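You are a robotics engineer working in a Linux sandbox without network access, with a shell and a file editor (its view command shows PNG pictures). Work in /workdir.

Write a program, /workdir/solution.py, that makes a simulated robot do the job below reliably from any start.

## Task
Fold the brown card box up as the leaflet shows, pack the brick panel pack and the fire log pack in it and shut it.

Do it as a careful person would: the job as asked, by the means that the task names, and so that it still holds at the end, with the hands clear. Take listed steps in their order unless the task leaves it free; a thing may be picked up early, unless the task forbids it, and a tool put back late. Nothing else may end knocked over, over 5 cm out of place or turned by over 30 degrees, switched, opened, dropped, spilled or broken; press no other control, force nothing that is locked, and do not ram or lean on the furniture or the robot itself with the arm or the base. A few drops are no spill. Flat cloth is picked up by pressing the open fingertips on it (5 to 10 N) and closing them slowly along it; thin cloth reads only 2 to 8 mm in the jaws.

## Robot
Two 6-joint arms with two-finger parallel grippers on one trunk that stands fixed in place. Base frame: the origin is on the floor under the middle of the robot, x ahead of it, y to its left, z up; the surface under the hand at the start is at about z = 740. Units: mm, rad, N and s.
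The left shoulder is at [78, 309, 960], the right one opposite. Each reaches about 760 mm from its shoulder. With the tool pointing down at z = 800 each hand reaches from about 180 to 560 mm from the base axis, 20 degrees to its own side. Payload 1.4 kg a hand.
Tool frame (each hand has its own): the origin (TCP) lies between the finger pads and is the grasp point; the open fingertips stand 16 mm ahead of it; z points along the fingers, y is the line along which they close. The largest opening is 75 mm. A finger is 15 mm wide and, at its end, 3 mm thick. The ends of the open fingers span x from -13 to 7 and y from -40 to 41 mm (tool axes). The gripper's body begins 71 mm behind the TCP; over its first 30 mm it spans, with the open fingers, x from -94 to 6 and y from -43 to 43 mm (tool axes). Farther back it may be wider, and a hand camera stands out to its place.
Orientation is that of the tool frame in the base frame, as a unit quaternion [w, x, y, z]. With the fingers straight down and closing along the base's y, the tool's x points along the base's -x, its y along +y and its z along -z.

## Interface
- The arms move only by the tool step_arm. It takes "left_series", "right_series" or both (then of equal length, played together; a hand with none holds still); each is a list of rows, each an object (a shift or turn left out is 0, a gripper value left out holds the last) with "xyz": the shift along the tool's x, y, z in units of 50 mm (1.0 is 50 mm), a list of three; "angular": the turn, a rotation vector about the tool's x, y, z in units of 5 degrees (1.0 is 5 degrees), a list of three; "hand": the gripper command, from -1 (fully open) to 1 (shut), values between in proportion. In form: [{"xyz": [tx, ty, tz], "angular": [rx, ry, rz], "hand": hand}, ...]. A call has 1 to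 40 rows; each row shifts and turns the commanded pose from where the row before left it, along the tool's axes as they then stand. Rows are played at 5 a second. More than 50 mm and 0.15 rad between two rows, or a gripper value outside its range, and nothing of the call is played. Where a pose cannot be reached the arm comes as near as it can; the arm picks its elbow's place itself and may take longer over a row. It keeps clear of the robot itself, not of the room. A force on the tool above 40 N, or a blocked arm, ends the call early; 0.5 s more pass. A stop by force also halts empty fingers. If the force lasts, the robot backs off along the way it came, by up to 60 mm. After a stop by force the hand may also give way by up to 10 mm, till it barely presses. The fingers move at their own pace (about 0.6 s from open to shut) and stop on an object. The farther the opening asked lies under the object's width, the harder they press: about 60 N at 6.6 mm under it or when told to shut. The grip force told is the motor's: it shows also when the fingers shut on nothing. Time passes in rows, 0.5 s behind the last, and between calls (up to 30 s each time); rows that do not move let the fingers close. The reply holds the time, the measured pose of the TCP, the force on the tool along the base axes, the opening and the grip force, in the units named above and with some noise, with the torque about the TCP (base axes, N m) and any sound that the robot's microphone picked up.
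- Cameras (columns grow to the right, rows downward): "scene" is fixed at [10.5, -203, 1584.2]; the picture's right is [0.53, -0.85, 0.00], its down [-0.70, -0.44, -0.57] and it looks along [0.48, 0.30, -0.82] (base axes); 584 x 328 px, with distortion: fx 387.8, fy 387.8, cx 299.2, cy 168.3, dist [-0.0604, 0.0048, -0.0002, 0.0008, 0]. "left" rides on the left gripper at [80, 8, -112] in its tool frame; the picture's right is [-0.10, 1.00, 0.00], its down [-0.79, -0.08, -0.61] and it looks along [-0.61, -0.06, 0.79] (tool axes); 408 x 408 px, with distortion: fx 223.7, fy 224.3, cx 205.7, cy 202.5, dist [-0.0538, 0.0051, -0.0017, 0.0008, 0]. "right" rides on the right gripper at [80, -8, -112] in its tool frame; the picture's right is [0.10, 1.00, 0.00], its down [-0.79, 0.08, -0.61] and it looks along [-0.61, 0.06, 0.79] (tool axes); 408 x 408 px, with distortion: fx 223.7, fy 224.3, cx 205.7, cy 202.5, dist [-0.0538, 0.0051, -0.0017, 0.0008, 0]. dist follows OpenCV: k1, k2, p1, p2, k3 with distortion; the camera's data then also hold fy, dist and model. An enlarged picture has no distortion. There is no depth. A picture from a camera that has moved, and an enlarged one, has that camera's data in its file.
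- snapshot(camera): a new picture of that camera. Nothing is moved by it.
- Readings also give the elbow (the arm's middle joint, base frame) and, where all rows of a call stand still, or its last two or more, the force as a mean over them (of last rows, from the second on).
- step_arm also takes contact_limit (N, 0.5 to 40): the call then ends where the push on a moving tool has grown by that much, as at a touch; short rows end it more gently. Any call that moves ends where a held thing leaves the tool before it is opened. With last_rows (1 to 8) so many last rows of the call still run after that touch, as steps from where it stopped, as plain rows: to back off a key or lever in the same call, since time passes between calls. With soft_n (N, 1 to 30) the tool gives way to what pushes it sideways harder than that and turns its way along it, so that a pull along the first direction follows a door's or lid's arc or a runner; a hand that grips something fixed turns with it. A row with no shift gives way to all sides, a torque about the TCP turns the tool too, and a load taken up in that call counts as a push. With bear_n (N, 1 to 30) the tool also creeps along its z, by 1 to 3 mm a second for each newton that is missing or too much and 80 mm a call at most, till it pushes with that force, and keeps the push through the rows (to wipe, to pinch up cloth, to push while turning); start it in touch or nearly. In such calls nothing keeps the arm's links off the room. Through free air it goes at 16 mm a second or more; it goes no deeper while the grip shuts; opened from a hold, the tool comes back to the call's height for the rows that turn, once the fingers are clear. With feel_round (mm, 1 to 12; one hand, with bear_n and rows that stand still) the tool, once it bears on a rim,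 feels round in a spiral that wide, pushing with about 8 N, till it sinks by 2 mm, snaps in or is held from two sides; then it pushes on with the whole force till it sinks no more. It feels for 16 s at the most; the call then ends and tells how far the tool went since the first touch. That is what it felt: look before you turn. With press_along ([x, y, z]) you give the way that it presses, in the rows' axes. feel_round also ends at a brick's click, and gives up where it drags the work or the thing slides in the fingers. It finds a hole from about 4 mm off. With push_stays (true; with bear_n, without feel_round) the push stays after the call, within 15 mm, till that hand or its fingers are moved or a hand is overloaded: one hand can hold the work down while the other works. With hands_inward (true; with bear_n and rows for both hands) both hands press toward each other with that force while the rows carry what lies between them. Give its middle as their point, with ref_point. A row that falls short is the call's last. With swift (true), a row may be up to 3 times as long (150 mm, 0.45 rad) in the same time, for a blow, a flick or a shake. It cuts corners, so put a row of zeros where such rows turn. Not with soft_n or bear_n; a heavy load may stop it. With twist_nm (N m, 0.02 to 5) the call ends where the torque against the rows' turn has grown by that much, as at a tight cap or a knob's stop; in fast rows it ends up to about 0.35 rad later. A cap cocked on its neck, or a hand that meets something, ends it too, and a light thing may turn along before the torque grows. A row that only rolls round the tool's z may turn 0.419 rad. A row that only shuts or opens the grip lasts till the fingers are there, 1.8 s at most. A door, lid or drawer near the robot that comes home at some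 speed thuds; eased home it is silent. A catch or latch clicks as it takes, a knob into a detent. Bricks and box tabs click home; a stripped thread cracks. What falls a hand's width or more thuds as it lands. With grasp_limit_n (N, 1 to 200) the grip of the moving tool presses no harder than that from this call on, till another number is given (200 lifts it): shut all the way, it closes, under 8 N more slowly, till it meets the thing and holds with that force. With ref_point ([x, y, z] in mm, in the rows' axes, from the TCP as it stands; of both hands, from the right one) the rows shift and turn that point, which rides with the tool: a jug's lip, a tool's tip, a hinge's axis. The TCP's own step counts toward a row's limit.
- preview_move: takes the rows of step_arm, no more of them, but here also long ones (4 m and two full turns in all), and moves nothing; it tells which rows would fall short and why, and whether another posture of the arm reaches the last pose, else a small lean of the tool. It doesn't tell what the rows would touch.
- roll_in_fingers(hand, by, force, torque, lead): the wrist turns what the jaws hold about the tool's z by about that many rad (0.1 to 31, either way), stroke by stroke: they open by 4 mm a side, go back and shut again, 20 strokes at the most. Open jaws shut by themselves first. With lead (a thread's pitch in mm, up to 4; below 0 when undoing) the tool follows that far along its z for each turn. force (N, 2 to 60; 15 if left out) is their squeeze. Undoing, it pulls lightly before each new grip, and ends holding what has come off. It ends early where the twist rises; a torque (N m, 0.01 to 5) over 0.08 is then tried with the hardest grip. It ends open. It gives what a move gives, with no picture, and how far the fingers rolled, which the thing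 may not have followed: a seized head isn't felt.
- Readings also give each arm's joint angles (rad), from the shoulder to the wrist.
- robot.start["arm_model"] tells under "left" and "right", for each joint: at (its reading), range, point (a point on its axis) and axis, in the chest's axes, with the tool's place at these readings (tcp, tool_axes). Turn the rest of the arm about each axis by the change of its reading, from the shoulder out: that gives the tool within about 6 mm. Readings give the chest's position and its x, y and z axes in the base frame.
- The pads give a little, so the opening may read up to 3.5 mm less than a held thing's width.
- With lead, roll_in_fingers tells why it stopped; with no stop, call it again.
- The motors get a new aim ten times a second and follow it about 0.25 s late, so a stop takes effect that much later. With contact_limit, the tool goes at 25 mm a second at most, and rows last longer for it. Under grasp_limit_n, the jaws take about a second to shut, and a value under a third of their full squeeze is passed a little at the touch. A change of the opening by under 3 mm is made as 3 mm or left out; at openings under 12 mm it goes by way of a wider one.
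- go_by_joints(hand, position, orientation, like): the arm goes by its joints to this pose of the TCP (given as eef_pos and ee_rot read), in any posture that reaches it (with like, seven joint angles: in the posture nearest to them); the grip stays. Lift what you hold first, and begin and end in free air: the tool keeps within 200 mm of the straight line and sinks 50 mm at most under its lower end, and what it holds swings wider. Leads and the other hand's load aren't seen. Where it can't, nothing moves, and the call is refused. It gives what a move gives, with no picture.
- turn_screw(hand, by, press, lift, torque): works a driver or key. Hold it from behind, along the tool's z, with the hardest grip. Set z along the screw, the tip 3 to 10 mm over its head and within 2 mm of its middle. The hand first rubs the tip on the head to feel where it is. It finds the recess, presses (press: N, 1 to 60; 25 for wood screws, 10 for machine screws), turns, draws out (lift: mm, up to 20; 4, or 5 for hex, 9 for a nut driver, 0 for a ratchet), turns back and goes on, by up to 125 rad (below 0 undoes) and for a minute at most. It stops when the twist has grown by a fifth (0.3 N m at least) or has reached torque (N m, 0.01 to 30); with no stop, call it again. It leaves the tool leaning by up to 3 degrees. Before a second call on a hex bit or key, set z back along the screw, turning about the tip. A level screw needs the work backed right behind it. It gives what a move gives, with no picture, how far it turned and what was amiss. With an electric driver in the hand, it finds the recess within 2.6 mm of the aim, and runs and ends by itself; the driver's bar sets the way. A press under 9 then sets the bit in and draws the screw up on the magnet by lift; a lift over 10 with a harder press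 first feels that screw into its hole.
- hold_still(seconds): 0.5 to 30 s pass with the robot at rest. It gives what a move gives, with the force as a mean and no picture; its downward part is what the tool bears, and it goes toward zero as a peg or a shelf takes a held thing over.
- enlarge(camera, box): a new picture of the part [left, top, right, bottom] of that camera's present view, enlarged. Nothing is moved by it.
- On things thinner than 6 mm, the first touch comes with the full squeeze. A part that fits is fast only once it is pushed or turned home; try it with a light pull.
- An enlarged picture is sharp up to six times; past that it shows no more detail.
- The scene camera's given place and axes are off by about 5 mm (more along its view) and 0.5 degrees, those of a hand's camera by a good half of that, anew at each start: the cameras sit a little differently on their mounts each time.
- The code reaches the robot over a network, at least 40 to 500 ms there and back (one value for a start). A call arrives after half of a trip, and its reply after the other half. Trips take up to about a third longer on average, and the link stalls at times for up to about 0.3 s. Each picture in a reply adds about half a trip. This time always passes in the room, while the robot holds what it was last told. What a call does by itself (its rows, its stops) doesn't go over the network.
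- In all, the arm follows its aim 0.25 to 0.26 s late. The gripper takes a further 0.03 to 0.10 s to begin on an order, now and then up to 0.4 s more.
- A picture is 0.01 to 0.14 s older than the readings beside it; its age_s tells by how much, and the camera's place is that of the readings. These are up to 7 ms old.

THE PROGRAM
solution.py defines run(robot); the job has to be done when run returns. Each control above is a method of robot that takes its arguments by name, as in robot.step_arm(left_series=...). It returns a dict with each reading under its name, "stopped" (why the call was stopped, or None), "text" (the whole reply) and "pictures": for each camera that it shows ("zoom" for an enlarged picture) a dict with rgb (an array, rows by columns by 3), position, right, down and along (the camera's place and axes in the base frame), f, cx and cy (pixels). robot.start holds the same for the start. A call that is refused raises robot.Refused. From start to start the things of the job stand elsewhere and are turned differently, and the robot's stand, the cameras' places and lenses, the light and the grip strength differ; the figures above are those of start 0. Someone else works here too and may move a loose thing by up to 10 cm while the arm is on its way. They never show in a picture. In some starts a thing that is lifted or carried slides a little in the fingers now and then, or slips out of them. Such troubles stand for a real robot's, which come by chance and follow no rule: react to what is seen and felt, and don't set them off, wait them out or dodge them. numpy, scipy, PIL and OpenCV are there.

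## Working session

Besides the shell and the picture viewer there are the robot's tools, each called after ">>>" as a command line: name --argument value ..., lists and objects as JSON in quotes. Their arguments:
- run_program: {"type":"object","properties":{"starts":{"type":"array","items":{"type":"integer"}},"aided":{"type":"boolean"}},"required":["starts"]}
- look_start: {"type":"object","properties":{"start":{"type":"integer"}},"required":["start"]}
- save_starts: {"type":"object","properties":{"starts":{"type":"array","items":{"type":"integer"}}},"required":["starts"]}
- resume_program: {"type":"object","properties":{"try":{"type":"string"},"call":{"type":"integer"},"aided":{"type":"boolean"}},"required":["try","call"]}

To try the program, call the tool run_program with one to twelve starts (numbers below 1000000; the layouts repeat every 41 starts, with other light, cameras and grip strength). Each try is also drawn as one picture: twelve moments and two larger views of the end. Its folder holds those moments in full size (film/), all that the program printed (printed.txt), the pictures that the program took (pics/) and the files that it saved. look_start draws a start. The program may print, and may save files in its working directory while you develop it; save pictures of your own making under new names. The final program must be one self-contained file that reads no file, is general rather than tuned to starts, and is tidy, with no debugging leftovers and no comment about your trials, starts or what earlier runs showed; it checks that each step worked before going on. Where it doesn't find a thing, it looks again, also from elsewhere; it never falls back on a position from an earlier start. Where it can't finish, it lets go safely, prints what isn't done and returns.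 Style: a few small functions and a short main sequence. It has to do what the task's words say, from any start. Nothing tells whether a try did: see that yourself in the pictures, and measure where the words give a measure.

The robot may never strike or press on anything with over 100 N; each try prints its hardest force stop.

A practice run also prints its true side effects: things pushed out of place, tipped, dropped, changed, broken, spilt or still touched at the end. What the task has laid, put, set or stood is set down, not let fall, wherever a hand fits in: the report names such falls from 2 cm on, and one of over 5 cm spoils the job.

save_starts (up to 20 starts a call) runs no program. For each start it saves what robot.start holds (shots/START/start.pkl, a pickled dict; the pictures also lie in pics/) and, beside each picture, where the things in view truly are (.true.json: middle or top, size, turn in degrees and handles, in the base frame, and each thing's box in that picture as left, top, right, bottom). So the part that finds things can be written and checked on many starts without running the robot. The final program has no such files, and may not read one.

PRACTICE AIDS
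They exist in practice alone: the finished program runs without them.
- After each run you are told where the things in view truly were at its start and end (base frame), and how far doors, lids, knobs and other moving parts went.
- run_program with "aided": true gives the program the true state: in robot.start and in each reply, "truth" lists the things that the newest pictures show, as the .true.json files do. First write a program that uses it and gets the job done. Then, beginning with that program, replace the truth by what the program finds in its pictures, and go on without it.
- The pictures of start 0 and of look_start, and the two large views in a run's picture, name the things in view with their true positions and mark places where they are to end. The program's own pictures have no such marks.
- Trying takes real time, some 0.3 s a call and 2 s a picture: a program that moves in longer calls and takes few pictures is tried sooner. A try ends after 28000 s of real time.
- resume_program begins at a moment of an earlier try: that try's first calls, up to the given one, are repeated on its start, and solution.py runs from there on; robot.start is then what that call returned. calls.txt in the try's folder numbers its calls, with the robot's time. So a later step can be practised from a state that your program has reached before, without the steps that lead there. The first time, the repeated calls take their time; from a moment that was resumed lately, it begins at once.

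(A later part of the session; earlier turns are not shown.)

```bash
cd /workdir; sed -n 521,1050p solution.py
```

```text
        points = grid(centre, half, step)
        self.weight, self.corner, self.step = view.values(view.likeness(thing), points), points[0, 0, :2], step
        self.eye, self.labelled = view.pose[0], thing in PACKS
        self.visible = view.values(np.ones_like(view.light), points)

    def silhouette(self, faces):
        """1 where the faces are seen; a pack's last face is its white label, and counts -1."""
        mask = np.zeros(self.weight.shape, np.float32)
        for face in faces:
            value = -1 if self.labelled and face is faces[-1] else 1
            stretch = (self.eye[2] - TABLE) / np.maximum(self.eye[2] - face[:, 2:], 20)
            flat = self.eye[:2] + (face - self.eye)[:, :2] * stretch
            cv2.fillPoly(mask, [np.round((flat - self.corner) / self.step * 16).astype(np.int32)], value, shift=4)
        return mask

    def match(self, faces):
        """The area of the thing's colour, less that of other colours, in the silhouette of these faces."""
        return float(np.vdot(self.weight, self.silhouette(faces))) * self.step ** 2

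    def share(self, faces):
        """The same, as a share of what can be seen of these faces."""
        within = self.silhouette(faces) > 0
        return self.match(faces) / self.step ** 2 / max(self.visible[within].sum(), 0.55 * within.sum(), 1)


def placed(faces, place):
    turn = rz(place[2]).T
    return [face @ turn + vec(*place[:2], TABLE) for face in faces]


def search(views, thing, faces, centre, reach, headings, step=4):
    """The place [x, y, heading] within reach of the centre where the faces cover most of the thing's colour."""
    half = reach + 1.5 * np.abs(np.vstack(faces)).max()
    charts, points = [Chart(view, thing, centre, half, step) for view in views], grid(centre, half, step)[..., :2]
    near, found = np.abs(points - centre[:2]).max(-1) <= reach, []
    for heading in headings:
        there = placed(faces, (*centre[:2], heading))
        match = sum(cv2.filter2D(chart.weight, -1, chart.silhouette(there), borderType=cv2.BORDER_CONSTANT)
                    for chart in charts)[near]
        found.append((match.max(), *points[near][match.argmax()], heading))
    return vec(*max(found)[1:])


def climb(score, x, steps):
    """Pattern search from x for the highest score, with ever finer steps."""
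    best = score(x)
    for scale in (1, 0.5, 0.25, 0.125):
        for _ in range(12):
            before = best
            for step in np.diag(steps) * scale:
                best, x = max([(best, x), (score(x + step), x + step), (score(x - step), x - step)],
                              key=lambda pair: pair[0])
            if best == before:
                break
    return x, best


def box_faces(angles):
    frames = panel_frames(angles)
    return [np.c_[panel[3], np.full(len(panel[3]), THICK / 2)] @ frames[name][0].T + frames[name][1]
            for name, panel in PANELS.items()]


def locate_box(cell, views, names=(), reach=130, turns=range(-48, 49, 6)):
    """Find the box, and how far the named panels are folded; these keep their angles where they can't be seen.
    Tells how well the pictures bear it out, from -1 to 1."""
    names, expected = list(names), vec(*[cell.angles[name] for name in names])
    least = vec(*[-40 if 'ear' in name else 0 for name in names])
    place = search(views, 'card', box_faces(cell.angles), cell.place, reach, cell.heading + np.array(turns))
    charts = [Chart(view, 'card', place, 350, 1.25) for view in views]

    def faces(x):
        return placed(box_faces({**cell.angles, **dict(zip(names, x[3:]))}), x)

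    def score(x):
        there = faces(x)
        unlikely = 4 * np.abs(x[3:] - expected).sum() + 50 * (least - x[3:]).clip(min=0).sum()
        return sum(chart.match(there) for chart in charts) - unlikely

    fits = []
    for start in (place, cell.place):
        x = np.r_[start, expected]
        for i in list(range(3, len(x))) * 2:
            x = max((np.r_[x[:i], angle, x[i + 1:]] for angle in [x[i], *np.arange(least[i - 3], 130, 8)]), key=score)
        fits.append(climb(score, x, [4, 4, 2] + [8] * len(names)))
    x = max(fits, key=lambda fit: fit[1])[0]
    cell.place = x[:3]
    cell.angles.update(zip(names, x[3:]))
    under = np.concatenate([chart.weight[chart.silhouette(faces(x)) > 0] for chart in charts])
    return under.sum() / (np.abs(under).sum() + 0.1 * len(under) + 1)


def pack_faces(name):
    """Its top, its sides if they are coloured, and its label."""
    corners = block((-0.5, 0.5), (-0.5, 0.5), (0, 1)) * PACKS[name]
    top, *sides = (corners[list(face)]
                   for face in ((1, 3, 7, 5), (0, 1, 3, 2), (4, 5, 7, 6), (0, 1, 5, 4), (2, 3, 7, 6)))
    return [top, top * [0.42, 1, 1]] if name == 'brick panel pack' else [top, *sides, top * [0.85, 0.78, 1]]


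def locate_pack(cell, views, name, centre, reach):
    """Look for the pack within reach of the centre; tells whether it is there."""
    faces = pack_faces(name)
    rough = faces[:-1] + [faces[-1] * [0.7, 0.7, 1]]        # a smaller label forgives the coarse steps
    place = search(views, name, rough, centre, reach, range(0, 180, 10), step=3)
    if np.abs(cell.local(vec(*place[:2], TABLE))[:2]).max() < 64:
        faces = [face + THICK * UP for face in faces]
    place = search(views, name, faces, place, 24, range(0, 180, 4), step=1.5)
    charts = [Chart(view, name, place, 100, 0.8) for view in views]
    place, _ = climb(lambda x: sum(chart.match(placed(faces, x)) for chart in charts), place, [2, 2, 3])
    share = max(chart.share(placed(faces, place)) for chart in charts)
    if found := share > (0.42 if name == 'brick panel pack' else 0.32):
        cell.packs[name] = place
    return found


def table_end(view, points):
    """Of these rows of points, which lead off the table, the one on its edge; the last one if none is seen to be."""
    grey = view.values(-view.likeness('card'), points) > 0.7
    light = view.values(view.light, points)
    usable = grey[:-4] & grey[4:] & (light[:-4] > -0.4)
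    drop = np.where(usable, light[:-4] - light[4:], 0).clip(-0.5, 0.5).sum(1) / np.maximum(usable.sum(1), 20)
    return points[2 + drop.argmax() if drop.max() > 0.14 else -1, 0]


def map_obstacles(cell, views):
    """Points in what stands on the table beside the box and the packs: where no view sees the bare table behind.
    Thin parts don't show, so everything is taken to be 70 mm high at least."""
    floor = grid((520, -290), 300, 5)
    bare = [cv2.erode(((view.likeness('card') < -0.6) & (view.light > -0.6) & (view.hidden == 0)).astype(np.uint8),
                      np.ones((7, 7)))
            for view in views]
    known = np.zeros(floor.shape[:2], np.uint8)
    tops = [placed(pack_faces(name), at)[0] for name, at in cell.packs.items()]
    for face in placed(box_faces(cell.angles), cell.place) + tops:
        cv2.fillPoly(known, [np.round((face[:, :2] - floor[0, 0, :2]) / 5).astype(np.int32)], 1)

    def covered(height):
        return np.all([view.values(mask, floor + UP * height) < 0.5 for view, mask in zip(views, bare)], 0)

    seen = sum(view.values(np.ones_like(view.light), floor) > 0.5 for view in views) >= 2
    solid = seen & covered(10) & (cv2.dilate(known, np.ones((9, 9))) == 0)
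    solid, points = cv2.morphologyEx(solid.astype(np.uint8), cv2.MORPH_OPEN, np.ones((3, 3))) > 0, []
    for height in range(5, 230, 10):
        solid &= height < 70 or covered(height)
        points.append(floor[solid] + UP * height)
    return np.vstack(points)


# ---------------------------------------------------------------- getting about

def off_stand(arm, q, opening=0):
    """How far the hand is from the robot's stand."""
    tip, R = arm.truly(q)[:2]
    corners = np.vstack(hand_solids(opening) + CAMERA_SOLIDS) @ R.T + tip
    return np.hypot(np.maximum(corners[:, 0] - 148, 0), np.maximum(corners[:, 2] - 828, 0)).min() - 26


def room(arm, q, opening):
    """How far hand and forearm are from what stands on the table, from the table and from the robot itself."""
    tip, R, joints, _ = arm.truly(q)
    solids = hand_solids(opening) + CAMERA_SOLIDS
    low, high = (np.array([end(solid, 0) for solid in solids])[:, None] for end in (np.min, np.max))

    def gap(points):
        local = (points - tip) @ R
        return np.linalg.norm(np.maximum(np.maximum(low - local, local - high), 0), axis=-1).min(initial=999)

    corners = np.vstack(solids)
    corners = corners[corners[:, 2] < -55] @ R.T + tip
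    near = arm.cell.obstacles[np.linalg.norm(arm.cell.obstacles - joints[4], axis=1) < 300]
    forearm = cdist(np.linspace(joints[2], joints[4], 16), near).min(initial=999) - 44
    upper_arm = gap(np.r_[np.linspace(joints[1], joints[2], 8), np.linspace(joints[1], joints[1] - 130 * UP, 5)]) - 82
    return min(gap(near), forearm, upper_arm, off_stand(arm, q, opening), corners[:, 2].min() - TABLE + 5)


def within_reach(arm, R, *points):
    """These tool axes, leaning toward the arm's foot as far as it takes to reach all the points (box frame)."""
    cell = arm.cell
    back = unit((cell.local(arm.points[0]) - points[0]) * [1, 1, 0])
    for lean in range(0, 45, 3):
        leaning = rmat(np.cross(UP, back) * np.radians(lean)) @ R
        if arm.reaches([(cell.at(*p - 12 * back), cell.turn @ leaning) for p in points]):
            return leaning
    return R


def rise(arm, height):
    """Straight up to that height, or as nearly so as the arm can."""
    p = arm.meant()[0]
    if (left := TABLE + height - p[2]) > 1:
        arm.run(arm.line([(p + UP * min(10, left), None), (p + UP * left, None)], 20, tolerance=np.inf))


def go(arm, p, R, height, grip=0):
    """Up to that height, over, and down to the point p of the box frame."""
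    cell, over = arm.cell, vec(*p[:2], height)
    rise(arm, height)
    arm.travel(cell.at(*over), cell.turn @ within_reach(arm, R, over), grip=grip, settle=False)
    arm.move((cell.at(*p), cell.turn @ R), pace=20, settle=True)


def hold(arm, u, v, R, height=75, force=20):
    """Press the shut fingers on the card, leaning as it takes to reach it and to keep off the robot's stand."""
    cell = arm.cell
    R = cell.turn @ within_reach(arm, R, vec(u, v, 0), vec(u, v, height))
    for lean in range(0, 24, 3):
        q = arm.ik(cell.at(u, v, THICK), ry(lean) @ R, arm.rest)[0]
        if off_stand(arm, q + arm.give(q, -UP * force)) > 9:
            break
    R = cell.turn.T @ ry(lean) @ R
    p = vec(u, v, THICK - foremost(R, -UP)[2])
    go(arm, p + 7 * UP, R, height)
    arm.follow([(p, None, -UP * f) for f in (1, force / 2, force)], pace=4)


def post(arm, x, y, azimuth, lean, height=285):
    """Go high above the table, with the camera looking toward the azimuth."""
    p, leaning = vec(x, y, TABLE + height), [rz(azimuth) @ tool(-lean - more) for more in range(0, 30, 2)]
    if np.linalg.norm(arm.meant()[0] - p) < 1 and arm.grip == 75:
        return
    rise(arm, 95)
    arm.travel(p, next((R for R in leaning if arm.reaches([(p, R)])), leaning[-1]), grip=75, settle=False)


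def away(arm):
    s = arm.sign
    post(arm, 310, s * (max(s * arm.cell.middle, s * arm.cell.origin[1] - 20) + 250), -25 * s, 21)


def peer(arm):
    arm.cell.wait(0.6)
    return View(arm.cell, arm)


def overview(cell, aside=0):
    """Both hands' views of the place where the box is folded."""
    for arm in sorted(cell.arms, key=lambda arm: -arm.meant()[0][2]):
        post(arm, 310, cell.middle + aside + 170 * arm.sign, -45 * arm.sign, 21)
    cell.wait(0.6)
    return [View(cell, arm) for arm in cell.arms]


def look(cell, names=()):
    """See where the box is and how far the named panels are folded."""
    for aside in (0, 50, -50):
        if locate_box(cell, overview(cell, aside), names) > 0.6:
            return
    raise Failed('the box is not to be seen')


def let_go(cell):
    """Take the load off each hand, open it and lift it clear; the lower one may be holding the box, and goes last."""
    for arm in sorted(cell.arms, key=lambda arm: -arm.pose()[0][2]):
        arm.goal = arm.joints()
        for step in (lambda: arm.run([arm.goal], rest=2),
                     lambda: arm.run([], grip=cell.last[arm.side + '_gripper_width'] + 16, rest=3),
                     lambda: rise(arm, 130), arm.start_afresh):
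            try:
                step()
            except (Failed, cell.robot.Refused) as trouble:
                arm.goal = arm.joints()
                print(trouble)


def attempt(cell, action, *arguments):
    """Do the action; if it fails, let go. Tells whether it ran to its end."""
    try:
        action(*arguments)
        return True
    except Failed as trouble:
        print(trouble)
        let_go(cell)
        return False


# ---------------------------------------------------------------- calibration on the flat blank

def flat_outline(step=4):
    """Points on the outline of the flat blank, their outward normals, and whether they face open table."""
    sheet = np.zeros((2400, 4000), np.uint8)
    outlines = [panel[3] for panel in PANELS.values()]
    for outline, value in [(o, 1) for o in outlines] + [(o, 0) for o in SLOTS]:
        cv2.fillPoly(sheet, [np.round((np.array(outline) + [190, 150]) * 8).astype(np.int32)], value)

    def card(p):
        return sheet[int((p[1] + 150) * 8), int((p[0] + 190) * 8)]

    points, normals, clear = [], [], []
    for outline in outlines + SLOTS:
        for a, b in zip(np.array(outline, float), np.roll(outline, -1, 0)):
            count, normal = int(np.linalg.norm(b - a) / step), unit(vec(b[1] - a[1], a[0] - b[0]))
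            for p in a + np.outer((np.arange(count) + 0.5) / max(count, 1), b - a):
                if card(p - normal) != card(p + normal):
                    out = normal if card(p - normal) else -normal
                    points.append([*p, THICK])
                    normals.append([*out, 0])
                    clear.append(not card(p + 6 * out))
    return np.array(points), np.array(normals), np.array(clear)


FLAT = flat_outline()
PLACE_SPREAD = (30, 30, 6)      # how far off the blank's place [x, y, heading] may be before the calibration


def fit_flat(cell, view):
    """The camera's pose in the frame of the flat blank, from the blank's edges; None if too few of them are found."""
    (points, normals, clear), pic, hidden = FLAT, view.pic, view.hidden
    rgb, pose = pic['rgb'].astype(np.float32), (cell.local(view.pose[0]), cell.turn.T @ view.pose[1])
    coarse = cv2.GaussianBlur((rgb[..., 0] - rgb[..., 2]) / (rgb.sum(-1) + 30), (0, 0), 0.7)
    fine = cv2.GaussianBlur(rgb[..., 0] - rgb[..., 2], (0, 0), 0.6) / 400

    def moved(x):
        return pose[0] + x[:3], rmat(x[3:]) @ pose[1]

    x = np.zeros(6)
    for radius in (30, 22, 14, 8, 5, 3, 2, 2):
        uv = project(pic, points, moved(x))
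        along = project(pic, points + np.cross(normals, UP), moved(x)) - uv
        out = unit(np.c_[along[:, 1], -along[:, 0]])
        out *= np.sign(((project(pic, points + normals, moved(x)) - uv) * out).sum(1))[:, None]
        seen = (uv > 3).all(1) & (uv < np.array(fine.shape[::-1]) - 4).all(1) & (clear | (radius < 6))
        seen &= (points - moved(x)[0]) @ moved(x)[1][:, 2] > 20
        seen &= sample(hidden, uv[None], cv2.INTER_NEAREST)[0] == 0
        steps = np.arange(-radius - 1, radius + 1.1, 0.25)
        across = uv[:, None] + steps[None, :, None] * out[:, None]
        profile = sample(coarse if radius > 2 else fine, across)
        drop = (profile[:, :-8] - profile[:, 8:]) * (sample(hidden, across, cv2.INTER_NEAREST)[:, 4:-4] == 0)
        best = np.argmax(drop * (1 - 0.4 * np.abs(steps[4:-4]) / radius), 1)
        use = seen & (drop[np.arange(len(best)), best] > 0.03)
        if use.sum() < 25:
            return None
        target = uv + steps[4:-4][best, None] * out

        def misfit(x):
            return np.r_[((project(pic, points[use], moved(x)) - target[use]) * out[use]).sum(1),
                         x[:3] / 20, x[3:] / 0.08]

        result = least_squares(misfit, x, loss='cauchy', f_scale=max(0.4, radius / 5),
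                               x_scale=[1, 1, 1, .005, .005, .005])
        x = result.x
    return moved(x) if np.sum(np.abs(misfit(x)[:-6]) < 0.8) > max(60, 0.6 * seen.sum()) else None


def solve_calibration(cell, sessions):
    """Joint offsets, camera mounts and arm feet that best explain the sessions, each of them a place of the blank
    and the looks (view, camera in the box frame) taken of it. Tells the last session's misfit, in expected errors."""
    spread = np.r_[np.tile([.015, .02, .03, .035, .035, .03, 2, 2, 2, .005, .005, .005, 6, 6, 6, .01, .01], 2),
                   np.tile(PLACE_SPREAD, len(sessions))]

    def misfit(x):
        y, errors = x * spread, [x]
        for arm, z in zip(cell.arms, y[:34].reshape(2, -1)):
            arm.offset, arm.base = z[:6], (z[12:15], rmat([*z[15:], 0]))
            arm.mount = (arm.given_mount[0] + z[6:9], rmat(z[9:12]) @ arm.given_mount[1])
        for (place, looks), change in zip(sessions, y[34:].reshape(-1, 3)):
            cell.place = place + change
            for view, (position, R) in looks:
                p, axes = view.arm.camera(view.joints)
                lever = -view.arm.mount[0] @ view.arm.mount[1]
                errors += [(p + axes @ lever - cell.at(*position + R @ lever)) / 0.6,
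                           rvec(axes @ (cell.turn @ R).T) / 0.004]
        return np.concatenate(errors)

    errors = misfit(least_squares(misfit, np.zeros(len(spread))).x)
    return np.sqrt(np.mean(errors[-6 * len(sessions[-1][1]):] ** 2))


def looks_at_blank(arm):
    """Pictures of the flat blank with the hand turned every way, and where each was truly taken from."""
    cell, looks = arm.cell, []
    heading = np.degrees(np.arctan2(*(cell.origin - arm.points[0])[1::-1]))
    for u, v, z, *attitude in [(0, 0, 130, -20, 0, 0), (60, 40, 70, -12, 33, 40), (-40, 60, 60, -10, -28, -40),
                               (60, -40, 60, -10, 0, -70), (-30, -40, 60, -45, 0, 0), (0, 40, 50, 0, 10, 70)]:
        R = rz(heading) @ tool(*attitude)
        for back in range(0, 150, 30):
            p = cell.at(u, v, z) - rz(heading)[:, 0] * back
            q, miss = arm.ik(p, R, arm.goal, margin=0.12)
            if miss < 1:
                break
        if miss < 1 and room(arm, q, 0) > 8:
            arm.travel(p, R, grip=0)
            view = peer(arm)
            looks.append((view, fit_flat(cell, view)))
    away(arm)
    return [look for look in looks if look[1]]


def calibrate(cell):
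    """Find the flat blank, and use it to learn where the hands and their cameras truly are."""
    for aside in (0, 90, -90, 0):
        views = overview(cell, aside)
        if locate_box(cell, views + [View(cell)], reach=300, turns=range(-180, 180, 5)) < 0.3:
            continue
        for arm in cell.arms:
            away(arm)
        left, right = looks_at_blank(cell.left), looks_at_blank(cell.right)
        sessions = cell.sessions + [(cell.place, left + right)]
        if min(len(left), len(right)) >= 3 and solve_calibration(cell, sessions) < 2.5:
            cell.sessions = sessions
            return
    raise Failed('the flat box was not found')


# ---------------------------------------------------------------- the packs

def survey(cell):
    """The right hand's views of the table beside the box."""
    arm, views = cell.right, []
    rise(arm, 150)
    for spot in ((330, -70, 10, 28), (330, -280, 0, 24), (310, -450, 25, 26), (300, -380, 0, 6, 220)):
        post(arm, *spot)
        views.append(peer(arm))
    return views


def find_pack(cell, name, views=None):
    """Look for the pack all over the table, and if need be from other places."""
    for more in (lambda: views or survey(cell), lambda: overview(cell) + [View(cell)], lambda: survey(cell)):
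        if locate_pack(cell, more(), name, vec(490, cell.middle - 190), 330):
            return
    raise Failed(f'the {name} is not to be seen')


def still_there(arm, name):
    """A look from where the hand is; tells whether the pack lies where it is believed to."""
    cell, before = arm.cell, arm.cell.packs[name]
    return locate_pack(cell, [peer(arm)], name, before, 24) and np.linalg.norm((cell.packs[name] - before)[:2]) < 14


def leaning_over(arm, p, side, roll):
    """Joint readings and tool axes with the fingers' end on p, leaning toward the arm's foot as far as it takes."""
    out = unit((p - arm.points[0]) * [1, 1, 0])
    azimuth, q = np.degrees(np.arctan2(out[1], out[0])), arm.rest
    for lean in range(max(0, int(out @ (p - arm.points[0]) - 540) // 5), 66, 3):
        R = rz(azimuth) @ tool(-lean, side, roll)
        q, miss = arm.ik(p + 12 * out + 30 * UP, R, q, margin=0.16)
        if miss < 0.5:
            return arm.ik(p, R, q)[0], R
    return None


def drag_route(arm, name, spot):
    """Poses for the fingertips that slide the pack to the spot, with the most room for the pack and for the arm."""
    cell = arm.cell
    start, top = cell.packs[name], TABLE + PACKS[name][2]
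    outline = placed(pack_faces(name), (0, 0, start[2]))[0][:, :2]
    outline = np.linspace(outline, np.roll(outline, 1, 0), 5).reshape(-1, 2)
    others = [np.linspace(face, np.roll(face, 1, 0), 8).reshape(-1, 3)
              for other, at in cell.packs.items() if other != name for face in placed(pack_faces(other), at)[:1]]
    fixed = cKDTree(np.vstack([cell.obstacles[cell.obstacles[:, 2] < top]] + others)[:, :2])
    blank = cKDTree((FLAT[0] @ cell.turn.T + cell.origin)[:, :2])
    routes = []
    for via in [(start[:2] + spot) / 2] + list(block(range(260, 680, 30), range(-450, 120, 30), [0])[:, :2]):
        legs = [np.linspace(a, b, int(np.linalg.norm(b - a) / 20) + 2) for a, b in ((start[:2], via), (via, spot))]
        route = np.r_[legs[0], legs[1][1:]]
        gaps = [tree.query(route[2:, None] + outline)[0].min(1) for tree in (fixed, blank)]
        cost = 15 * np.sum(ramp(gaps[0], 22, 2) ** 3) + np.sum(ramp(gaps[1], 12, 2)) + 0.3 * len(route)
        routes.append((-cost, route))
    plans = []
    for rank, (merit, route) in enumerate(sorted(routes, key=lambda pair: -pair[0])[:120:3]):
        for side, roll in ((0, 0), (0, -45), (0, 45), (0, -90), (0, 90), (20, 0), (20, -45), (20, -90), (20, 90)):
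            poses, least = [], 25
            for x, y in route:
                found = leaning_over(arm, vec(x, y, top), side, roll)
                least = min(least, room(arm, found[0], 0)) if found else 0
                if least < 4:
                    break
                poses.append((vec(x, y, top) - foremost(found[1], -UP), found[1]))
            else:
                plans.append((merit + least - side / 10 - abs(roll) / 90, least, poses))
                if least == 25:
                    break
        if plans and max(plan[1] for plan in plans) > 20 - 1.5 * max(0, rank - 6):
            break
    if not plans:
        raise Failed(f'there is no way to fetch the {name}')
    return max(plans, key=lambda plan: plan[0])[2]


def come_down(arm, p, R, grip):
    """From high above everything, straight down to p."""
    rise(arm, 200)
    back = unit((arm.points[0] - p) * [1, 1, 0])
    over = [vec(*p[:2], TABLE + 200) + back * b for b in range(0, 200, 20)]
    arm.travel(next((point for point in over if arm.reaches([(point, R)])), p + 50 * UP), R, grip=grip, settle=False)
    arm.move((p + 25 * UP, R), (p, R), pace=25, settle=True)


def slide_pack(arm, name, spot, force=6):
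    """Slide the pack to the spot with the shut fingertips pressed on its top."""
    cell, route = arm.cell, drag_route(arm, name, spot)
    away(arm.other)
    come_down(arm, route[0][0] + 22 * UP, route[0][1], 0)
    if not still_there(arm, name):
        return
    route = drag_route(arm, name, spot)
    p, R = route[0]
    if np.linalg.norm(rvec(R.T @ arm.meant()[1])) > 0.2:
        come_down(arm, p + 22 * UP, R, 0)
    arm.move((p + 7 * UP, R), settle=True)
    rows = [row for f in (1, force / 2, force, force) for row in arm.rows(arm.line([(p, R)], 4), -UP * f)]
    for p, R in route[1:]:
        rows += arm.rows(arm.line([(p, R)], 14), force * (0.2 * unit((p - arm.meant()[0]) * [1, 1, 0]) - UP))
    cell.play({arm: rows}, rest=2)
    arm.move(*[(arm.pose()[0] + UP * z, None) for z in (4, 12, 90)], pace=20)
    cell.packs[name] = np.r_[spot, cell.packs[name][2]]


def grasp_axes(arm, place):
    """The room for the open hand, and its axes, that suit best to take a pack at that place across its width."""
    p, options = vec(*place[:2], TABLE + 3.5), []
    for roll in (place[2] + 90) % 180 - 90 + vec(0, 180, -180):
        R = tool(0, 0, roll)
        if abs(roll) < 135 and arm.reaches([(p, R), (p + 90 * UP, R)]):
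            options.append((min(room(arm, arm.ik(p, R, arm.rest)[0], 75), 30) - abs(roll) / 30, R))
    return max(options, key=lambda option: option[0], default=(-99, None))


def park(cell, name, y):
    """Bring the pack to a place out of the box's way, from which it can be picked up."""
    stuck = False
    for _ in range(6):
        place = cell.packs[name]
        spots = [vec(x, y + dy) for x in np.maximum(range(325, 260, -10), cell.near + 42) for dy in (0, -20)]
        spot = max(spots, key=lambda spot: grasp_axes(cell.right, (*spot, place[2]))[0] + spot[0] / 10 + spot[1] / 10)
        if np.linalg.norm(place[:2] - spot) < 30 and grasp_axes(cell.right, place)[0] > 3:
            return
        arm = cell.right
        if stuck or not leaning_over(arm, vec(*place[:2], TABLE + 30), 0, -90):
```

```bash
cd /workdir; sed -n 1051,1600p solution.py
```

```text
            arm, spot = cell.left, place[:2] + 70 * unit(arm.points[0, :2] - place[:2])
        stuck = not attempt(cell, slide_pack, arm, name, spot) and not stuck
        if not locate_pack(cell, [peer(arm)], name, cell.packs[name], 50):
            find_pack(cell, name)
    raise Failed(f'the {name} could not be brought near')


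def in_box(cell, name):
    corners = cell.local(placed(pack_faces(name), cell.packs[name])[0])
    return corners[:, 0].min() > -49 and corners[:, 0].max() < 58 and np.abs(corners[:, 1]).max() < 66


def put_in(cell, name, v):
    """Take the pack across its width, carry it low to the box, lift it over the wall and set it down."""
    arm, width = cell.right, PACKS[name][1]
    R = grasp_axes(arm, cell.packs[name])[1]
    if R is None:
        raise Failed(f'the {name} lies out of reach')
    come_down(arm, vec(*cell.packs[name][:2], TABLE + 62), R, 75)
    if not still_there(arm, name):
        return
    p, R = vec(*cell.packs[name][:2], TABLE + 3.5), grasp_axes(arm, cell.packs[name])[1]
    if np.abs(cell.local(p)[:2]).max() < 64:
        p[2] += THICK
    arm.move((p + 24 * UP, R), settle=True)
    arm.move((p, R), pace=8, settle=True)
    if abs(arm.clasp(12) - width) > 5:
        raise Failed(f'the {name} was not gripped')
    halfway = R if R[0, 0] < 0 < -R[1, 0] else DOWN
    R, low, high = tool(), 3.5 + 10, 3.5 + 66
    if cell.local(p)[0] < -140:
        arm.move((p + UP * (24 if cell.local(p)[0] < -350 else 10), None), pace=10)
        arm.follow([(vec(-200, 60, cell.local(arm.meant()[0])[2]), cell.turn.T @ halfway, 0 * UP),
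                    (vec(-125, 35, low), R, 0 * UP)], pace=20)
    arm.follow([(vec(*cell.local(arm.meant()[0])[:2], high), None, 0 * UP), (vec(3, v, high), R, 0 * UP),
                (vec(3, v, 20), R, 0 * UP)], pace=20)
    arm.settle()
    held = abs(cell.last['right_gripper_width'] - width) < 5
    if held:
        arm.follow([(vec(3, v, THICK + 3.5), R, -UP * f) for f in (0, 1.5)], pace=5, rest=2)
        cell.packs[name] = np.r_[cell.at(3, v, 0)[:2], cell.heading]
        arm.run([arm.goal], grip=width + 8, rest=3)
    rise(arm, 90)


def look_in(cell):
    """The right hand's view from straight above the box."""
    arm = cell.right
    go(arm, vec(40, 0, 130), within_reach(arm, tool(), vec(40, 0, 130)), 130, grip=75)
    return peer(arm)


def pack(cell, name, v):
    for _ in range(5):
        bring(cell, cell.places['lid'])
        away(cell.left)
        attempt(cell, put_in, cell, name, v)
        look(cell)
        away(cell.left)
        if not locate_pack(cell, [look_in(cell)], name, cell.origin, 55):
            find_pack(cell, name)
        elif in_box(cell, name):
            return
    raise Failed(f'the {name} is not in the box')


# ---------------------------------------------------------------- moving the box

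def drag(cell, place, force=9):
    """Slide the flat blank to that place with both hands' fingers pressed on it."""
    start, grips = cell.place, {}
    count = int(max(np.linalg.norm((place - start)[:2]) / 10, abs(place[2] - start[2]) / 4)) + 2
    for arm in cell.arms:
        v = min(100, max(30, (cell.edge - 20 - start[1]) / cosd(start[2]))) if arm is cell.left else -110
        u, ends = np.clip(290 - cell.at(0, v, 0)[0], 0, 50), []
        for cell.place in (place, start):
            ends.append(cell.turn @ within_reach(arm, cell.turn.T @ tool(0, 12 * arm.sign),
                                                 vec(u, v, 0), vec(u, v, 85)))
        hold(arm, u, v, cell.turn.T @ ends[1], 85, force)
        grips[arm] = (u, v, arm.meant()[1], ends[0])
    series = {arm: [] for arm in grips}
    for share in np.arange(1, count + 1) / count:
        cell.place = start + (place - start) * share
        for arm, (u, v, first, last) in grips.items():
            R = first @ rmat(rvec(first.T @ last) * share)
            p = cell.at(u, v, THICK - foremost(R, -UP)[2])
            series[arm] += arm.rows(arm.line([(p, R)], 50), force * (0.55 * unit(p - arm.meant()[0]) - UP))
    cell.play(series, rest=2)
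    cell.play({arm: arm.rows(arm.line([(arm.pose()[0] + UP * z, None) for z in (4, 12, 85)], 20)) for arm in grips})


def shift(cell, place):
    """Take the box by its right side wall and slide it to that place."""
    arm, p, places = cell.right, vec(0, -76.5, 30), np.linspace(cell.place, place, 13)

    def poses(R, offset=0):
        return [(placed([p + offset], at)[0], rz(at[2]) @ R) for at in places]

    leaning = [tool(-lean, -lean / 4) for lean in range(0, 40, 4)]
    R = next((R for R in leaning if arm.reaches(poses(R)) and arm.reaches(poses(R, vec(0, -12, 60))[::12])),
             leaning[-1])
    away(cell.left)
    go(arm, p - [0, 7, 0], R, 90, grip=60)
    arm.follow([(p, None, 0 * UP, 14)])
    if arm.clasp(25) > 0.8:
        arm.move(*poses(R), settle=True)
        cell.place = place
    arm.run([arm.goal], grip=36, rest=3)
    rise(arm, 90)


def bring(cell, place, loose=()):
    """See to it that the box lies at that place [x, y, heading]; the loose panels may move meanwhile."""
    slack = 3 if cell.angles['back'] + cell.angles['lid'] > 40 else 1        # a raised lid is in the way of the hand
    for _ in range(5):
        if np.linalg.norm((cell.place - place)[:2]) < 15 * slack and abs(cell.heading - place[2]) < 6 * slack:
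            return
        attempt(cell, shift if cell.angles['right side'] > 60 else drag, cell, place)
        look(cell, loose)
    raise Failed('the box could not be moved to its place')


# ---------------------------------------------------------------- folding

def sprung_back(angle):
    """Where a crease comes to rest after it was bent so far."""
    return max(0, 0.645 * (angle - 11))


def touch_edge(arm, hinge, out, length, squeeze, tilt):
    """Press the lowest corner of one open finger on a flap's edge, down at the table; tells where the tip is then."""
    cell = arm.cell
    ahead = np.cross(out, UP) * np.sign(np.cross(out, UP) @ cell.turn[0])       # along the crease, away from the robot
    ends = [cell.at(*hinge + (length * cosd(a) - 20) * out + length * sind(a) * UP + 16 * ahead) for a in (0, 60)]
    for tilt in range(tilt, 30, 2):
        R = rmat(np.radians(np.cross(UP, 7 * out - tilt * ahead))) @ cell.turn.T @ DOWN
        R = rmat(np.cross(ahead, out) * np.radians(min(tilt, 8))) @ R
        if arm.reaches([(p, cell.turn @ R) for p in ends]):
            break
    edge = vec(*hinge[:2], 0.4) + out * length - foremost(R, -UP, (20 * np.sign(R[:, 1] @ out),))
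    go(arm, edge + 7 * out + 5 * UP, R, 85, grip=40)
    arm.follow([(edge + 7 * out, None, -UP * down) for down in (1, 5)], pace=3, rest=2)
    edge[2] = cell.local(arm.pose()[0])[2]
    for inward in (4, 2 + squeeze / 2, squeeze):
        arm.follow([(edge, None, -inward * (out + 0.8 * UP))], pace=2, rest=2)
    return edge


def lift(arm, name, along, length, squeeze, force, enough, tilt=0):
    """Swing a flap up by its edge, with more and more force, till it has risen by that angle.
    Up to 25 degrees the joints' friction is led steadily one way, since a jerk would tear the finger off."""
    cell, (hinge, out, _) = arm.cell, crease(name, arm.cell.angles, along)
    edge, R = touch_edge(arm, hinge, out, length, squeeze, tilt), arm.meant()[1]
    angle = first = cell.angles[name]

    def radial(angle):
        return out * cosd(angle) + UP * sind(angle)

    def joints(angle):
        return arm.ik(cell.at(*edge + length * (radial(angle) - radial(first))), R, arm.goal)[0]

    way = np.sign(joints(first + 12) - joints(first) + 0.004 * np.sign(arm.load))
    cell.play({arm: [arm.rows([arm.goal], cell.turn @ (-squeeze * out - down * UP), way)[0]
                     for down in np.linspace(0.7 * squeeze, 1, 5)]})
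    for _ in range(16):
        push = cell.turn @ (force * radial(angle + 90) - squeeze * radial(angle))
        cell.play({arm: arm.rows([joints(angle + 8)], push, way if enough < 25 else None)})
        p = cell.local(arm.pose()[0]) - edge
        reached = np.degrees(np.arcsin(np.clip((p[2] - 4) / length + sind(first), 0, 1)))     # the links give 4 mm
        if -p @ out > length * (1.1 - cosd(reached)) + 20:
            raise Failed(f'the finger slipped off the {name}')
        force, angle = force + 0.6 * (reached < angle + 4), max(angle, reached)
        if angle > enough:
            break
    cell.angles[name] = max(cell.angles[name], sprung_back(angle))
    arm.goal = arm.joints()
    arm.run(arm.line([(arm.meant()[0] + cell.turn @ (18 * out + 12 * UP), None)], 12, tolerance=np.inf))


def swing(arm, name, along, radius, first, last, force=0):
    """Push a flap round its crease with the shut fingers, from the first angle to the last; tells the push's way."""
    (hinge, flat, square), R, steps = crease(name, arm.cell.angles, along), arm.cell.turn.T @ arm.meant()[1], []
    for a in np.linspace(first, last, int(abs(last - first) / 8) + 2):
        across = square * cosd(a) - flat * sind(a)
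        p = hinge + (radius - 8 * ramp(a, 125, 80)) * (flat * cosd(a) + square * sind(a))
        steps.append((p - across * (THICK / 2 + foremost(R, across) @ across), R, across * force * ramp(a, 12, 62)))
    arm.follow(steps)
    return across


def fold_flap(arm, name, along, length, leaning, lean, radius, last, most, seconds):
    """Lift a flap, get behind it and bend it so far beyond its place that it springs back to it.
    leaning(degrees) gives the tool's axes with the wrist leaning away from the crease."""
    cell = arm.cell
    hinge, flat, _ = crease(name, cell.angles, along)
    if cell.angles[name] < 7:
        cell.angles[name] = 0
        lift(arm, name, along, length, squeeze=13, force=0.5, enough=19)     # this sets the crease a little,
    if cell.angles[name] < 14:
        lift(arm, name, along, length, squeeze=7.5, force=2, enough=38)      # so that the finger gets under the edge
    behind = hinge + flat * (length + 11) + UP * 6.5
    go(arm, behind, within_reach(arm, leaning(lean), behind + UP * 65, hinge - flat * 35 + UP * 80), 75)
    force = arm.insist(swing(arm, name, along, radius, 12, 88, 3), 3, 4.6)
    arm.insist(swing(arm, name, along, radius, 88, last, force), force, most)
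    cell.wait(seconds)
    swing(arm, name, along, radius, last, last / 2)
    cell.angles[name] = min(90, sprung_back(last))
    rise(arm, 85)


def fold_side(cell, arm):
    s = arm.sign
    hold(arm.other, 0, -32 * s, tool(-12, -17 * s), force=25)
    fold_flap(arm, arm.side + ' side', 0, 50.8, lambda lean: tool(0, lean * s), 20, 42, 157, 5.2, 8)


def fold_wing(cell, arm):
    s = arm.sign
    hold(arm.other, 185, -28 * s, tool(-12, -22 * s), 85, 25)
    fold_flap(arm, arm.side + ' wing', 182, 42.3, lambda lean: tool(0, lean * s), 14, 34, 157, 9, 8)


def fold_tuck(cell):
    """The tuck is bent only part of the way, so that it later presses on the front wall and keeps the lid shut."""
    hold(cell.right, 150, 0, crosswise(0, -22), 85, 25)
    fold_flap(cell.left, 'tuck', 0, 42.5, lambda lean: crosswise(0, lean), 20, 34, 100, 9, 3)


def fold_ear(cell, arm, end):
    """Pinch an ear of a raised side and bend it in, while the other hand holds the box at its far end."""
    s, e, side, name = arm.sign, 1 if end == 'back' else -1, arm.side + ' side', f'{arm.side} {end} ear'

    def pose(lean, angle, tilt=85):
        R, t = panel_frames({side: tilt, name: angle})[name]
        x, z = vec(-e, 0, 0), vec(0, -s, 0)
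        return R @ vec(90 * e, 106 * s, 1.4) + t, R @ np.c_[x, np.cross(z, x), z] @ ry(-lean)

    def reached(lean):
        return [a for a in range(0 if e > 0 else 35, 151, 5)
                if arm.reaches([(cell.at(*pose(lean, b)[0]), cell.turn @ pose(lean, a)[1])
                                for b in (a, a if a > 50 else 0)])]

    lean = max((8, 12, 16) if e > 0 else (10, 5, 0), key=lambda lean: min(len(reached(lean)), 31 if e > 0 else 22))
    first, last = max(min(reached(lean), default=0), cell.angles[name]), max(reached(lean), default=0)
    if e > 0:
        hold(arm.other, max(-103, cell.near + 18 - cell.origin[0]), -45 * s, tool(-17, -25 * s, 90 * s), 90, 12)
    else:
        hold(arm.other, 135, -25 * s, tool(-10, -20 * s, 30 * s), 90, 12)
    go(arm, pose(lean, cell.angles[name], cell.angles[side])[0] + vec(0, 5 * s, 0), pose(lean, first)[1], 75, grip=66)
    arm.follow([(*pose(lean, first), 0 * UP, 10)], pace=8)
    if arm.clasp(20) > 0.8:
        arm.follow([(*pose(lean, a), 0 * UP) for a in np.linspace(first, last, 15)[1:]], pace=20)
        cell.wait(8)
        arm.follow([(*pose(lean, a, 86), 0 * UP) for a in np.linspace(last, last * 0.6, 5)[1:]], pace=20)
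        cell.angles[name] = sprung_back(last)
    arm.run([arm.goal], grip=30, rest=2)
    rise(arm, 85)


def hold_floor(cell):
    hold(cell.left, 6, 32, crosswise(0, 24), 85)


def lift_front(cell):
    hold_floor(cell)
    lift(cell.right, 'front', 0, 106, squeeze=6, force=1.5, enough=48, tilt=8)
    rise(cell.right, 110)


def far_finger(u, z, lean, opening=0, force=0, way=0):
    """The step that puts the right hand's finger that is nearer to the lid at (u, z)."""
    p = vec(u - opening / 2 * cosd(lean), 12, z - opening / 2 * sind(lean))
    return p, crosswise(-8 * ramp(u, -40, -120), -lean), force * vec(cosd(way), 0, sind(way)), opening


def raise_front(arm):
    """Push the lifted front wall up and tip its top and inner wall over."""
    go(arm, *far_finger(-185, 35, 20)[:2], 110)
    arc = [far_finger(-67 - 106 * cosd(a), 106 * sind(a) - 16, 20, 62 * (a > 55), 1.5, 90 - a)
           for a in (15, 25, 35, 45, 55, 60, 70, 80, 90)]
    over = [far_finger(-48, 88, 20, 62, 3, -20), far_finger(-33, 78, 20, 62, 3.5, -45),
            far_finger(-24, 68, 24, 62, 4, -70)]
    for steps in ([far_finger(-185, 8, 20)] + arc[:5], arc[5:], over):
        arm.follow(steps)


def raise_curled_front(arm):
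    """The same for a wall that was rolled over before and has sprung back: the near finger pushes it up."""
    def near_finger(angle, gap, lean, opening, force=0):
        u, z = -64 - 40 * cosd(angle) - gap, 40 * sind(angle)
        return far_finger(u + opening * cosd(lean), z + opening * sind(lean), lean, opening, force, 90 - angle)

    front = arm.cell.angles['front']
    go(arm, *near_finger(front, 24, 40, 75)[:2], 110, grip=75)
    for angle, lean, opening in zip(np.linspace(front, 90, 4), (40, 40, 40, 36), (75, 75, 66, 54)):
        arm.follow([near_finger(angle, 2, lean, opening, 2.5)])
    arm.follow([far_finger(-24, 57, 24, 46, 4, -45)], rest=2)


def roll_front(cell):
    """Raise the front wall and curl its top and inner wall over the ears, till the open jaws straddle them."""
    arm = cell.right
    hold_floor(cell)
    (raise_curled_front if cell.angles['top'] + cell.angles['inner'] > 45 else raise_front)(arm)
    cell.angles.update(front=90, top=90, inner=90)
    for u, z, force in ((-35, 60, 3), (-47, 59, 3), (-47, 55, 8), (-47, 52, 14), (-47, 54, 4)):    # crease the top well
        arm.follow([far_finger(u, z, 24, (u + 71) / cosd(24), force, -80)], pace=6, rest=2)
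    for angle, lean, force in ((8, 22, 4), (24, 19, 7), (40, 16, 7), (52, 13, 7), (60, 11, 5)):
        u, z = -57 + 31 * cosd(angle), 53 - 31 * sind(angle)
        for more in (0, 2, 4, 6)[:1 if angle < 30 else 4]:
            way = -80 if angle < 30 else -108
            arm.follow([far_finger(u, z, lean, (u + 71) / cosd(lean), force + more, way)], rest=2)
            if (arm.pose()[0] - arm.meant()[0])[2] < 9:
                break
    arm.follow([far_finger(u, z, lean, 32, 1, -90)], rest=2)


def astride(lean, depth, gap, force):
    """The step that takes the front wall so deep between the right hand's jaws, with a gap before the far finger."""
    opening = (9.5 + depth * sind(lean) + gap) / cosd(lean)
    p = vec(-65.4, 12, 53.6) + opening / 2 * vec(cosd(lean), 0, -sind(lean)) - depth * vec(sind(lean), 0, cosd(lean))
    return p, crosswise(0, lean) @ ry(-5), -force * UP, opening


def lock_front(cell):
    """Rock the hand so that it lifts the inner wall's tabs over the floor to just short of their slots;
    then squeeze the double wall and lean on it, which drags the inner wall down till the tabs click home."""
    arm, clicks = cell.right, cell.clicks
    away(cell.left)
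    for lean in (19, 21, 23, 23):
        arm.follow([astride(turn, 35, 16, 2.5) for turn in (0, lean / 2, lean)], rest=2)
        depth = min(33, (53.6 - cell.local(arm.pose()[0])[2] - arm.grip / 2 * sind(lean)) / cosd(lean))
        for turn, force in ((lean, 4), (lean / 2, 3), (0, 2)):
            cell.play({arm: arm.rows_through([astride(turn, depth, 4, force)], 4)}, rest=3, grasp_limit_n=16)
        if cell.clicks > clicks or arm.clasp(12) < 11.5:
            break
    for lean, force in ((0, 8), (5, 12), (10, 15), (14, 18), (17, 21), (17, 25), (0, 8)):
        if cell.clicks == clicks or lean == 0:
            cell.play({arm: arm.rows_through([(*astride(lean, depth, 0, force)[:3], 0)], 4)}, rest=3, grasp_limit_n=10)
    arm.run([arm.goal], push=-UP, rest=2)
    arm.run([], grip=44, rest=3)
    rise(arm, 80)


def fold_front(cell):
    roll_front(cell)
    lock_front(cell)


def level_front(cell):
    arm, p = cell.right, vec(-57.5, 0, 55)
    away(cell.left)
    go(arm, p + 6 * UP, crosswise(0, 0, 90), 75)
    for force in (2, 12, 20, 26):
        arm.follow([(p - 2 * UP, None, -UP * force)], pace=3, rest=2)
    arm.follow([(p, None, -10 * UP), (p, None, 0 * UP), (p + 12 * UP, None, 0 * UP)])


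def press_ear(cell, arm):
    """Bend a back ear all the way in, now that the front wall holds its side: the back wall would jam under its tip."""
    s, name = arm.sign, arm.side + ' back ear'
    hold(arm.other, 100, -45 * s, tool(-10, -17 * s), 85)
    go(arm, vec(105, 52 * s, 37), tool(-4, 20 * s), 85)
    arm.insist(swing(arm, name, 112 * s, 42, 55, 147, 1.5), 1.5, 4)
    cell.wait(8)
    swing(arm, name, 112 * s, 42, 147, 80)
    cell.angles[name] = sprung_back(147)
    rise(arm, 85)


# ---------------------------------------------------------------- shutting

def steady(cell):
    """The right hand presses on the front wall, leaning out of the lid's way."""
    R = crosswise(-14, -44)
    p = vec(-60.5, 0, 53.6) - foremost(R, -UP) * [1, 0, 1]
    go(cell.right, p + 6 * UP, R, 80)
    cell.right.follow([(p, None, -UP * force) for force in (1, 5, 10)], pace=4)


def raise_lid(cell):
    """Pinch the tuck and lift the lid by it, so that the back wall's crease gives and a finger fits under the lid."""
    arm, bend = cell.left, cell.angles['tuck']

    def tuck(angle, along=16):
        back, turn = 0.92 * angle, min(angle + bend, 114)
        p = vec(64, 0, 1.4) + sum(r * vec(cosd(a), 0, sind(a)) for r, a in ((51, back), (118, angle), (along, turn)))
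        return p, ry(90 - turn) @ crosswise(-26), vec(cosd(angle), 0, sind(angle)) * min(1.5, angle / 10)

    steady(cell)
    go(arm, *tuck(0, 55)[:2], 90, grip=28)
    arm.follow([tuck(0, 18)], pace=8)
    arm.clasp(20)
    arm.follow([tuck(angle) for angle in (5, 12, 22, 32, 42, 52, 62, 70)])
    cell.wait(5)
    arm.follow([(*tuck(angle)[:2], 0 * UP) for angle in (60, 50, 40, 32)])
    arm.run([arm.goal], grip=30, rest=2)
    arm.follow([(*tuck(32, 65)[:2], 0 * UP)])
    cell.angles['back'] = 26


def on_lid(back, lid, along, force, lean=33, opening=68):
    """The step that puts the leading finger of the open left hand on the outside of the lid."""
    inward, ahead = vec(-sind(back + lid), 0, cosd(back + lid)), vec(-cosd(lean), 0, sind(lean))
    p = vec(64 + 51 * cosd(back) + along * cosd(back + lid), 0,
            1.4 + 51 * sind(back) + along * sind(back + lid)) - inward * 1.4
    return p - ahead * (opening / 2 + (3 if ahead @ inward > 0 else 0)), crosswise(0, lean), inward * force, opening


def on_tuck(slope, bend, force, gap=0):
    """The step that puts the right hand's fingers on the outside of the tuck, with the back wall upright."""
    R, inward = crosswise(-14, -38), vec(-sind(slope + bend), 0, cosd(slope + bend))
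    p = vec(66 + 118 * cosd(slope) + 27 * cosd(slope + bend), 0, 52.2 + 118 * sind(slope) + 27 * sind(slope + bend))
    return p - inward * (1.4 + gap + foremost(R, inward) @ inward), R, inward * force


def shut_lid(cell):
    """The left hand swings the lid over and down; the right one bends the tuck in behind the front wall."""
    left, right = cell.arms
    steady(cell)
    go(left, vec(290, 0, 32), crosswise(0, 33), 135, grip=68)
    for steps in ([(18, 2, 112, 0), (28, 4, 100, 0.5)], [(42, 7, 88, 1), (56, 11, 76, 1)],
                  [(70, 17, 65, 1.5), (82, 25, 62, 2)], [(89, 35, 61, 2)], [(90, 46, 60, 2)], [(90, 56, 60, 2)]):
        left.follow([on_lid(*step) for step in steps], pace=8, rest=2)
    cell.angles.update(back=90, lid=60)
    right.follow([(vec(-59, 0, z), None, -UP * force) for z, force in ((56, 4), (57, 0), (62, 0))], pace=4)
    right.follow([(vec(u, 0, z), None, 0 * UP) for u, z in ((-108, 68), (-108, 138))])
    left.follow([on_lid(90, 62, 57, 2)], pace=8, rest=2)
    right.follow([on_tuck(151, 56, 0, gap=36)])
    right.settle()
    for slope, bend, force, counter in ((151, 58, 0.5, 0), (151, 80, 1.5, 0.5), (151, 98, 2.5, 1.5),
                                        (152, 116, 3.5, 2.5), (160, 113, 3.5, 2.5)):
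        p, R, push, _ = on_lid(90, slope - 90, 57, 1.5, 33 - (slope - 151) * 0.6)
        cell.play({left: left.rows_through([(p, R, push - [counter, 0, 0])], 4),
                   right: right.rows_through([on_tuck(slope, bend, force)], 4)}, rest=2)
    left.follow([on_lid(90, 77, 58, 3, 23)], pace=4, rest=2)
    right.follow([(vec(-70, 0, 64), None, 0 * UP), (vec(-100, 0, 70), None, 0 * UP)], pace=6)
    away(right)
    left.follow([on_lid(90, 90, 62, 3, 15)], pace=4, rest=2)
    left.follow([on_lid(90, 90, 62, 4.5, 15)], rest=25)
    cell.angles.update(lid=90, tuck=88)
    left.follow([on_lid(90, 90, 62, 0, 15), (vec(45, 0, 80), None, 0 * UP), (vec(80, 0, 160), None, 0 * UP)], pace=5)


# ---------------------------------------------------------------- the job

def fold(cell, place, least, action, *arguments):
    """Do the action with the box at that place, till a look shows the panels folded at least so far (name: angle)."""
    for _ in range(6):
        bring(cell, cell.places[place], least)
        attempt(cell, action, cell, *arguments)
        look(cell, least)
        if all(cell.angles[name] >= angle for name, angle in least.items()):
            return
    raise Failed(f'the {" and ".join(least)} would not stay folded')


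def choose_places(cell):
    """Where the box is to lie [x, y, heading] for each part of the work: on the table, in reach, clear of things."""
    x, y = max(372, cell.near + 70), min(30, cell.edge - 292)
    tall = min((p[0] for p in cell.obstacles if p[2] > TABLE + 110 and p[1] > y - 300), default=999)
    cell.places = {'sides': vec(max(390, cell.near + 105), cell.middle, 0),
                   'front': vec(np.clip(tall - 135, 330, x), y, 90),
                   'wings': vec(max(310, cell.near + 25), np.clip(cell.edge - 242, 0, 100), 0),
                   'tuck': vec(np.clip(tall - 100, 352, x), y, 90),
                   'lid': vec(np.clip(tall - 100, 352, x), max(y, -70), 90)}


def set_out(cell):
    """Find everything, slide the packs aside and the blank to where both hands can work on it."""
    calibrate(cell)
    post(cell.left, 320, 260, 0, 20)
    cell.edge = table_end(peer(cell.left), grid((430, 300), 200, 2))[1]
    views = survey(cell)
    cell.near = table_end(views[-1], grid((280, -350), 90, 2).transpose(1, 0, 2)[::-1])[0]
    cell.middle = float(np.clip(cell.edge - 260, 0, 75))
    for name in PACKS:
        find_pack(cell, name, views)
    away(cell.left)
    cell.obstacles = map_obstacles(cell, views + overview(cell))
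    choose_places(cell)
    away(cell.left)
    for name, aside in zip(sorted(PACKS, key=lambda name: cell.packs[name][0] + cell.packs[name][1]), (410, 310)):
        park(cell, name, cell.places['front'][1] - aside)
    look(cell)
    bring(cell, cell.places['sides'])
    calibrate(cell)


def fold_up(cell):
    """The leaflet's steps 2 to 6."""
    left, right = cell.arms
    for arm in (right, left):
        fold(cell, 'sides', {arm.side + ' side': 60}, fold_side, arm)
    for arm, end in ((left, 'back'), (right, 'back'), (right, 'front'), (left, 'front')):
        fold(cell, 'sides', {f'{arm.side} {end} ear': 50}, fold_ear, arm, end)
    fold(cell, 'front', {'front': 10}, lift_front)
    fold(cell, 'front', {'front': 76, 'top': 60, 'inner': 70}, fold_front)
    fold(cell, 'front', {'front': 76}, level_front)
    cell.angles.update({'left side': 89, 'right side': 89, 'front': 90, 'top': 90, 'inner': 90})
    for arm in (right, left):
        fold(cell, 'wings', {arm.side + ' back ear': 80}, press_ear, arm)
    for arm in (right, left):
        fold(cell, 'wings', {arm.side + ' wing': 78}, fold_wing, arm)
    fold(cell, 'tuck', {'tuck': 47}, fold_tuck)


def fill(cell):
    for name in sorted(PACKS, key=lambda name: -cell.packs[name][1]):
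        pack(cell, name, 27 if name == 'brick panel pack' else -29)


def shut(cell):
    fold(cell, 'lid', {'back': 14}, raise_lid)
    fold(cell, 'lid', {'back': 80, 'lid': 80}, shut_lid)


def run(robot):
    cell = Cell(robot)
    steps = {'setting out': set_out, 'folding the box': fold_up, 'packing': fill, 'shutting the lid': shut}
    try:
        for name, step in list(steps.items()):
            step(cell)
            del steps[name]
        print('The box is folded, packed and shut.')
    except Exception as trouble:
        let_go(cell)
        print(f'Not done: {", ".join(steps)} ({trouble}).')
```

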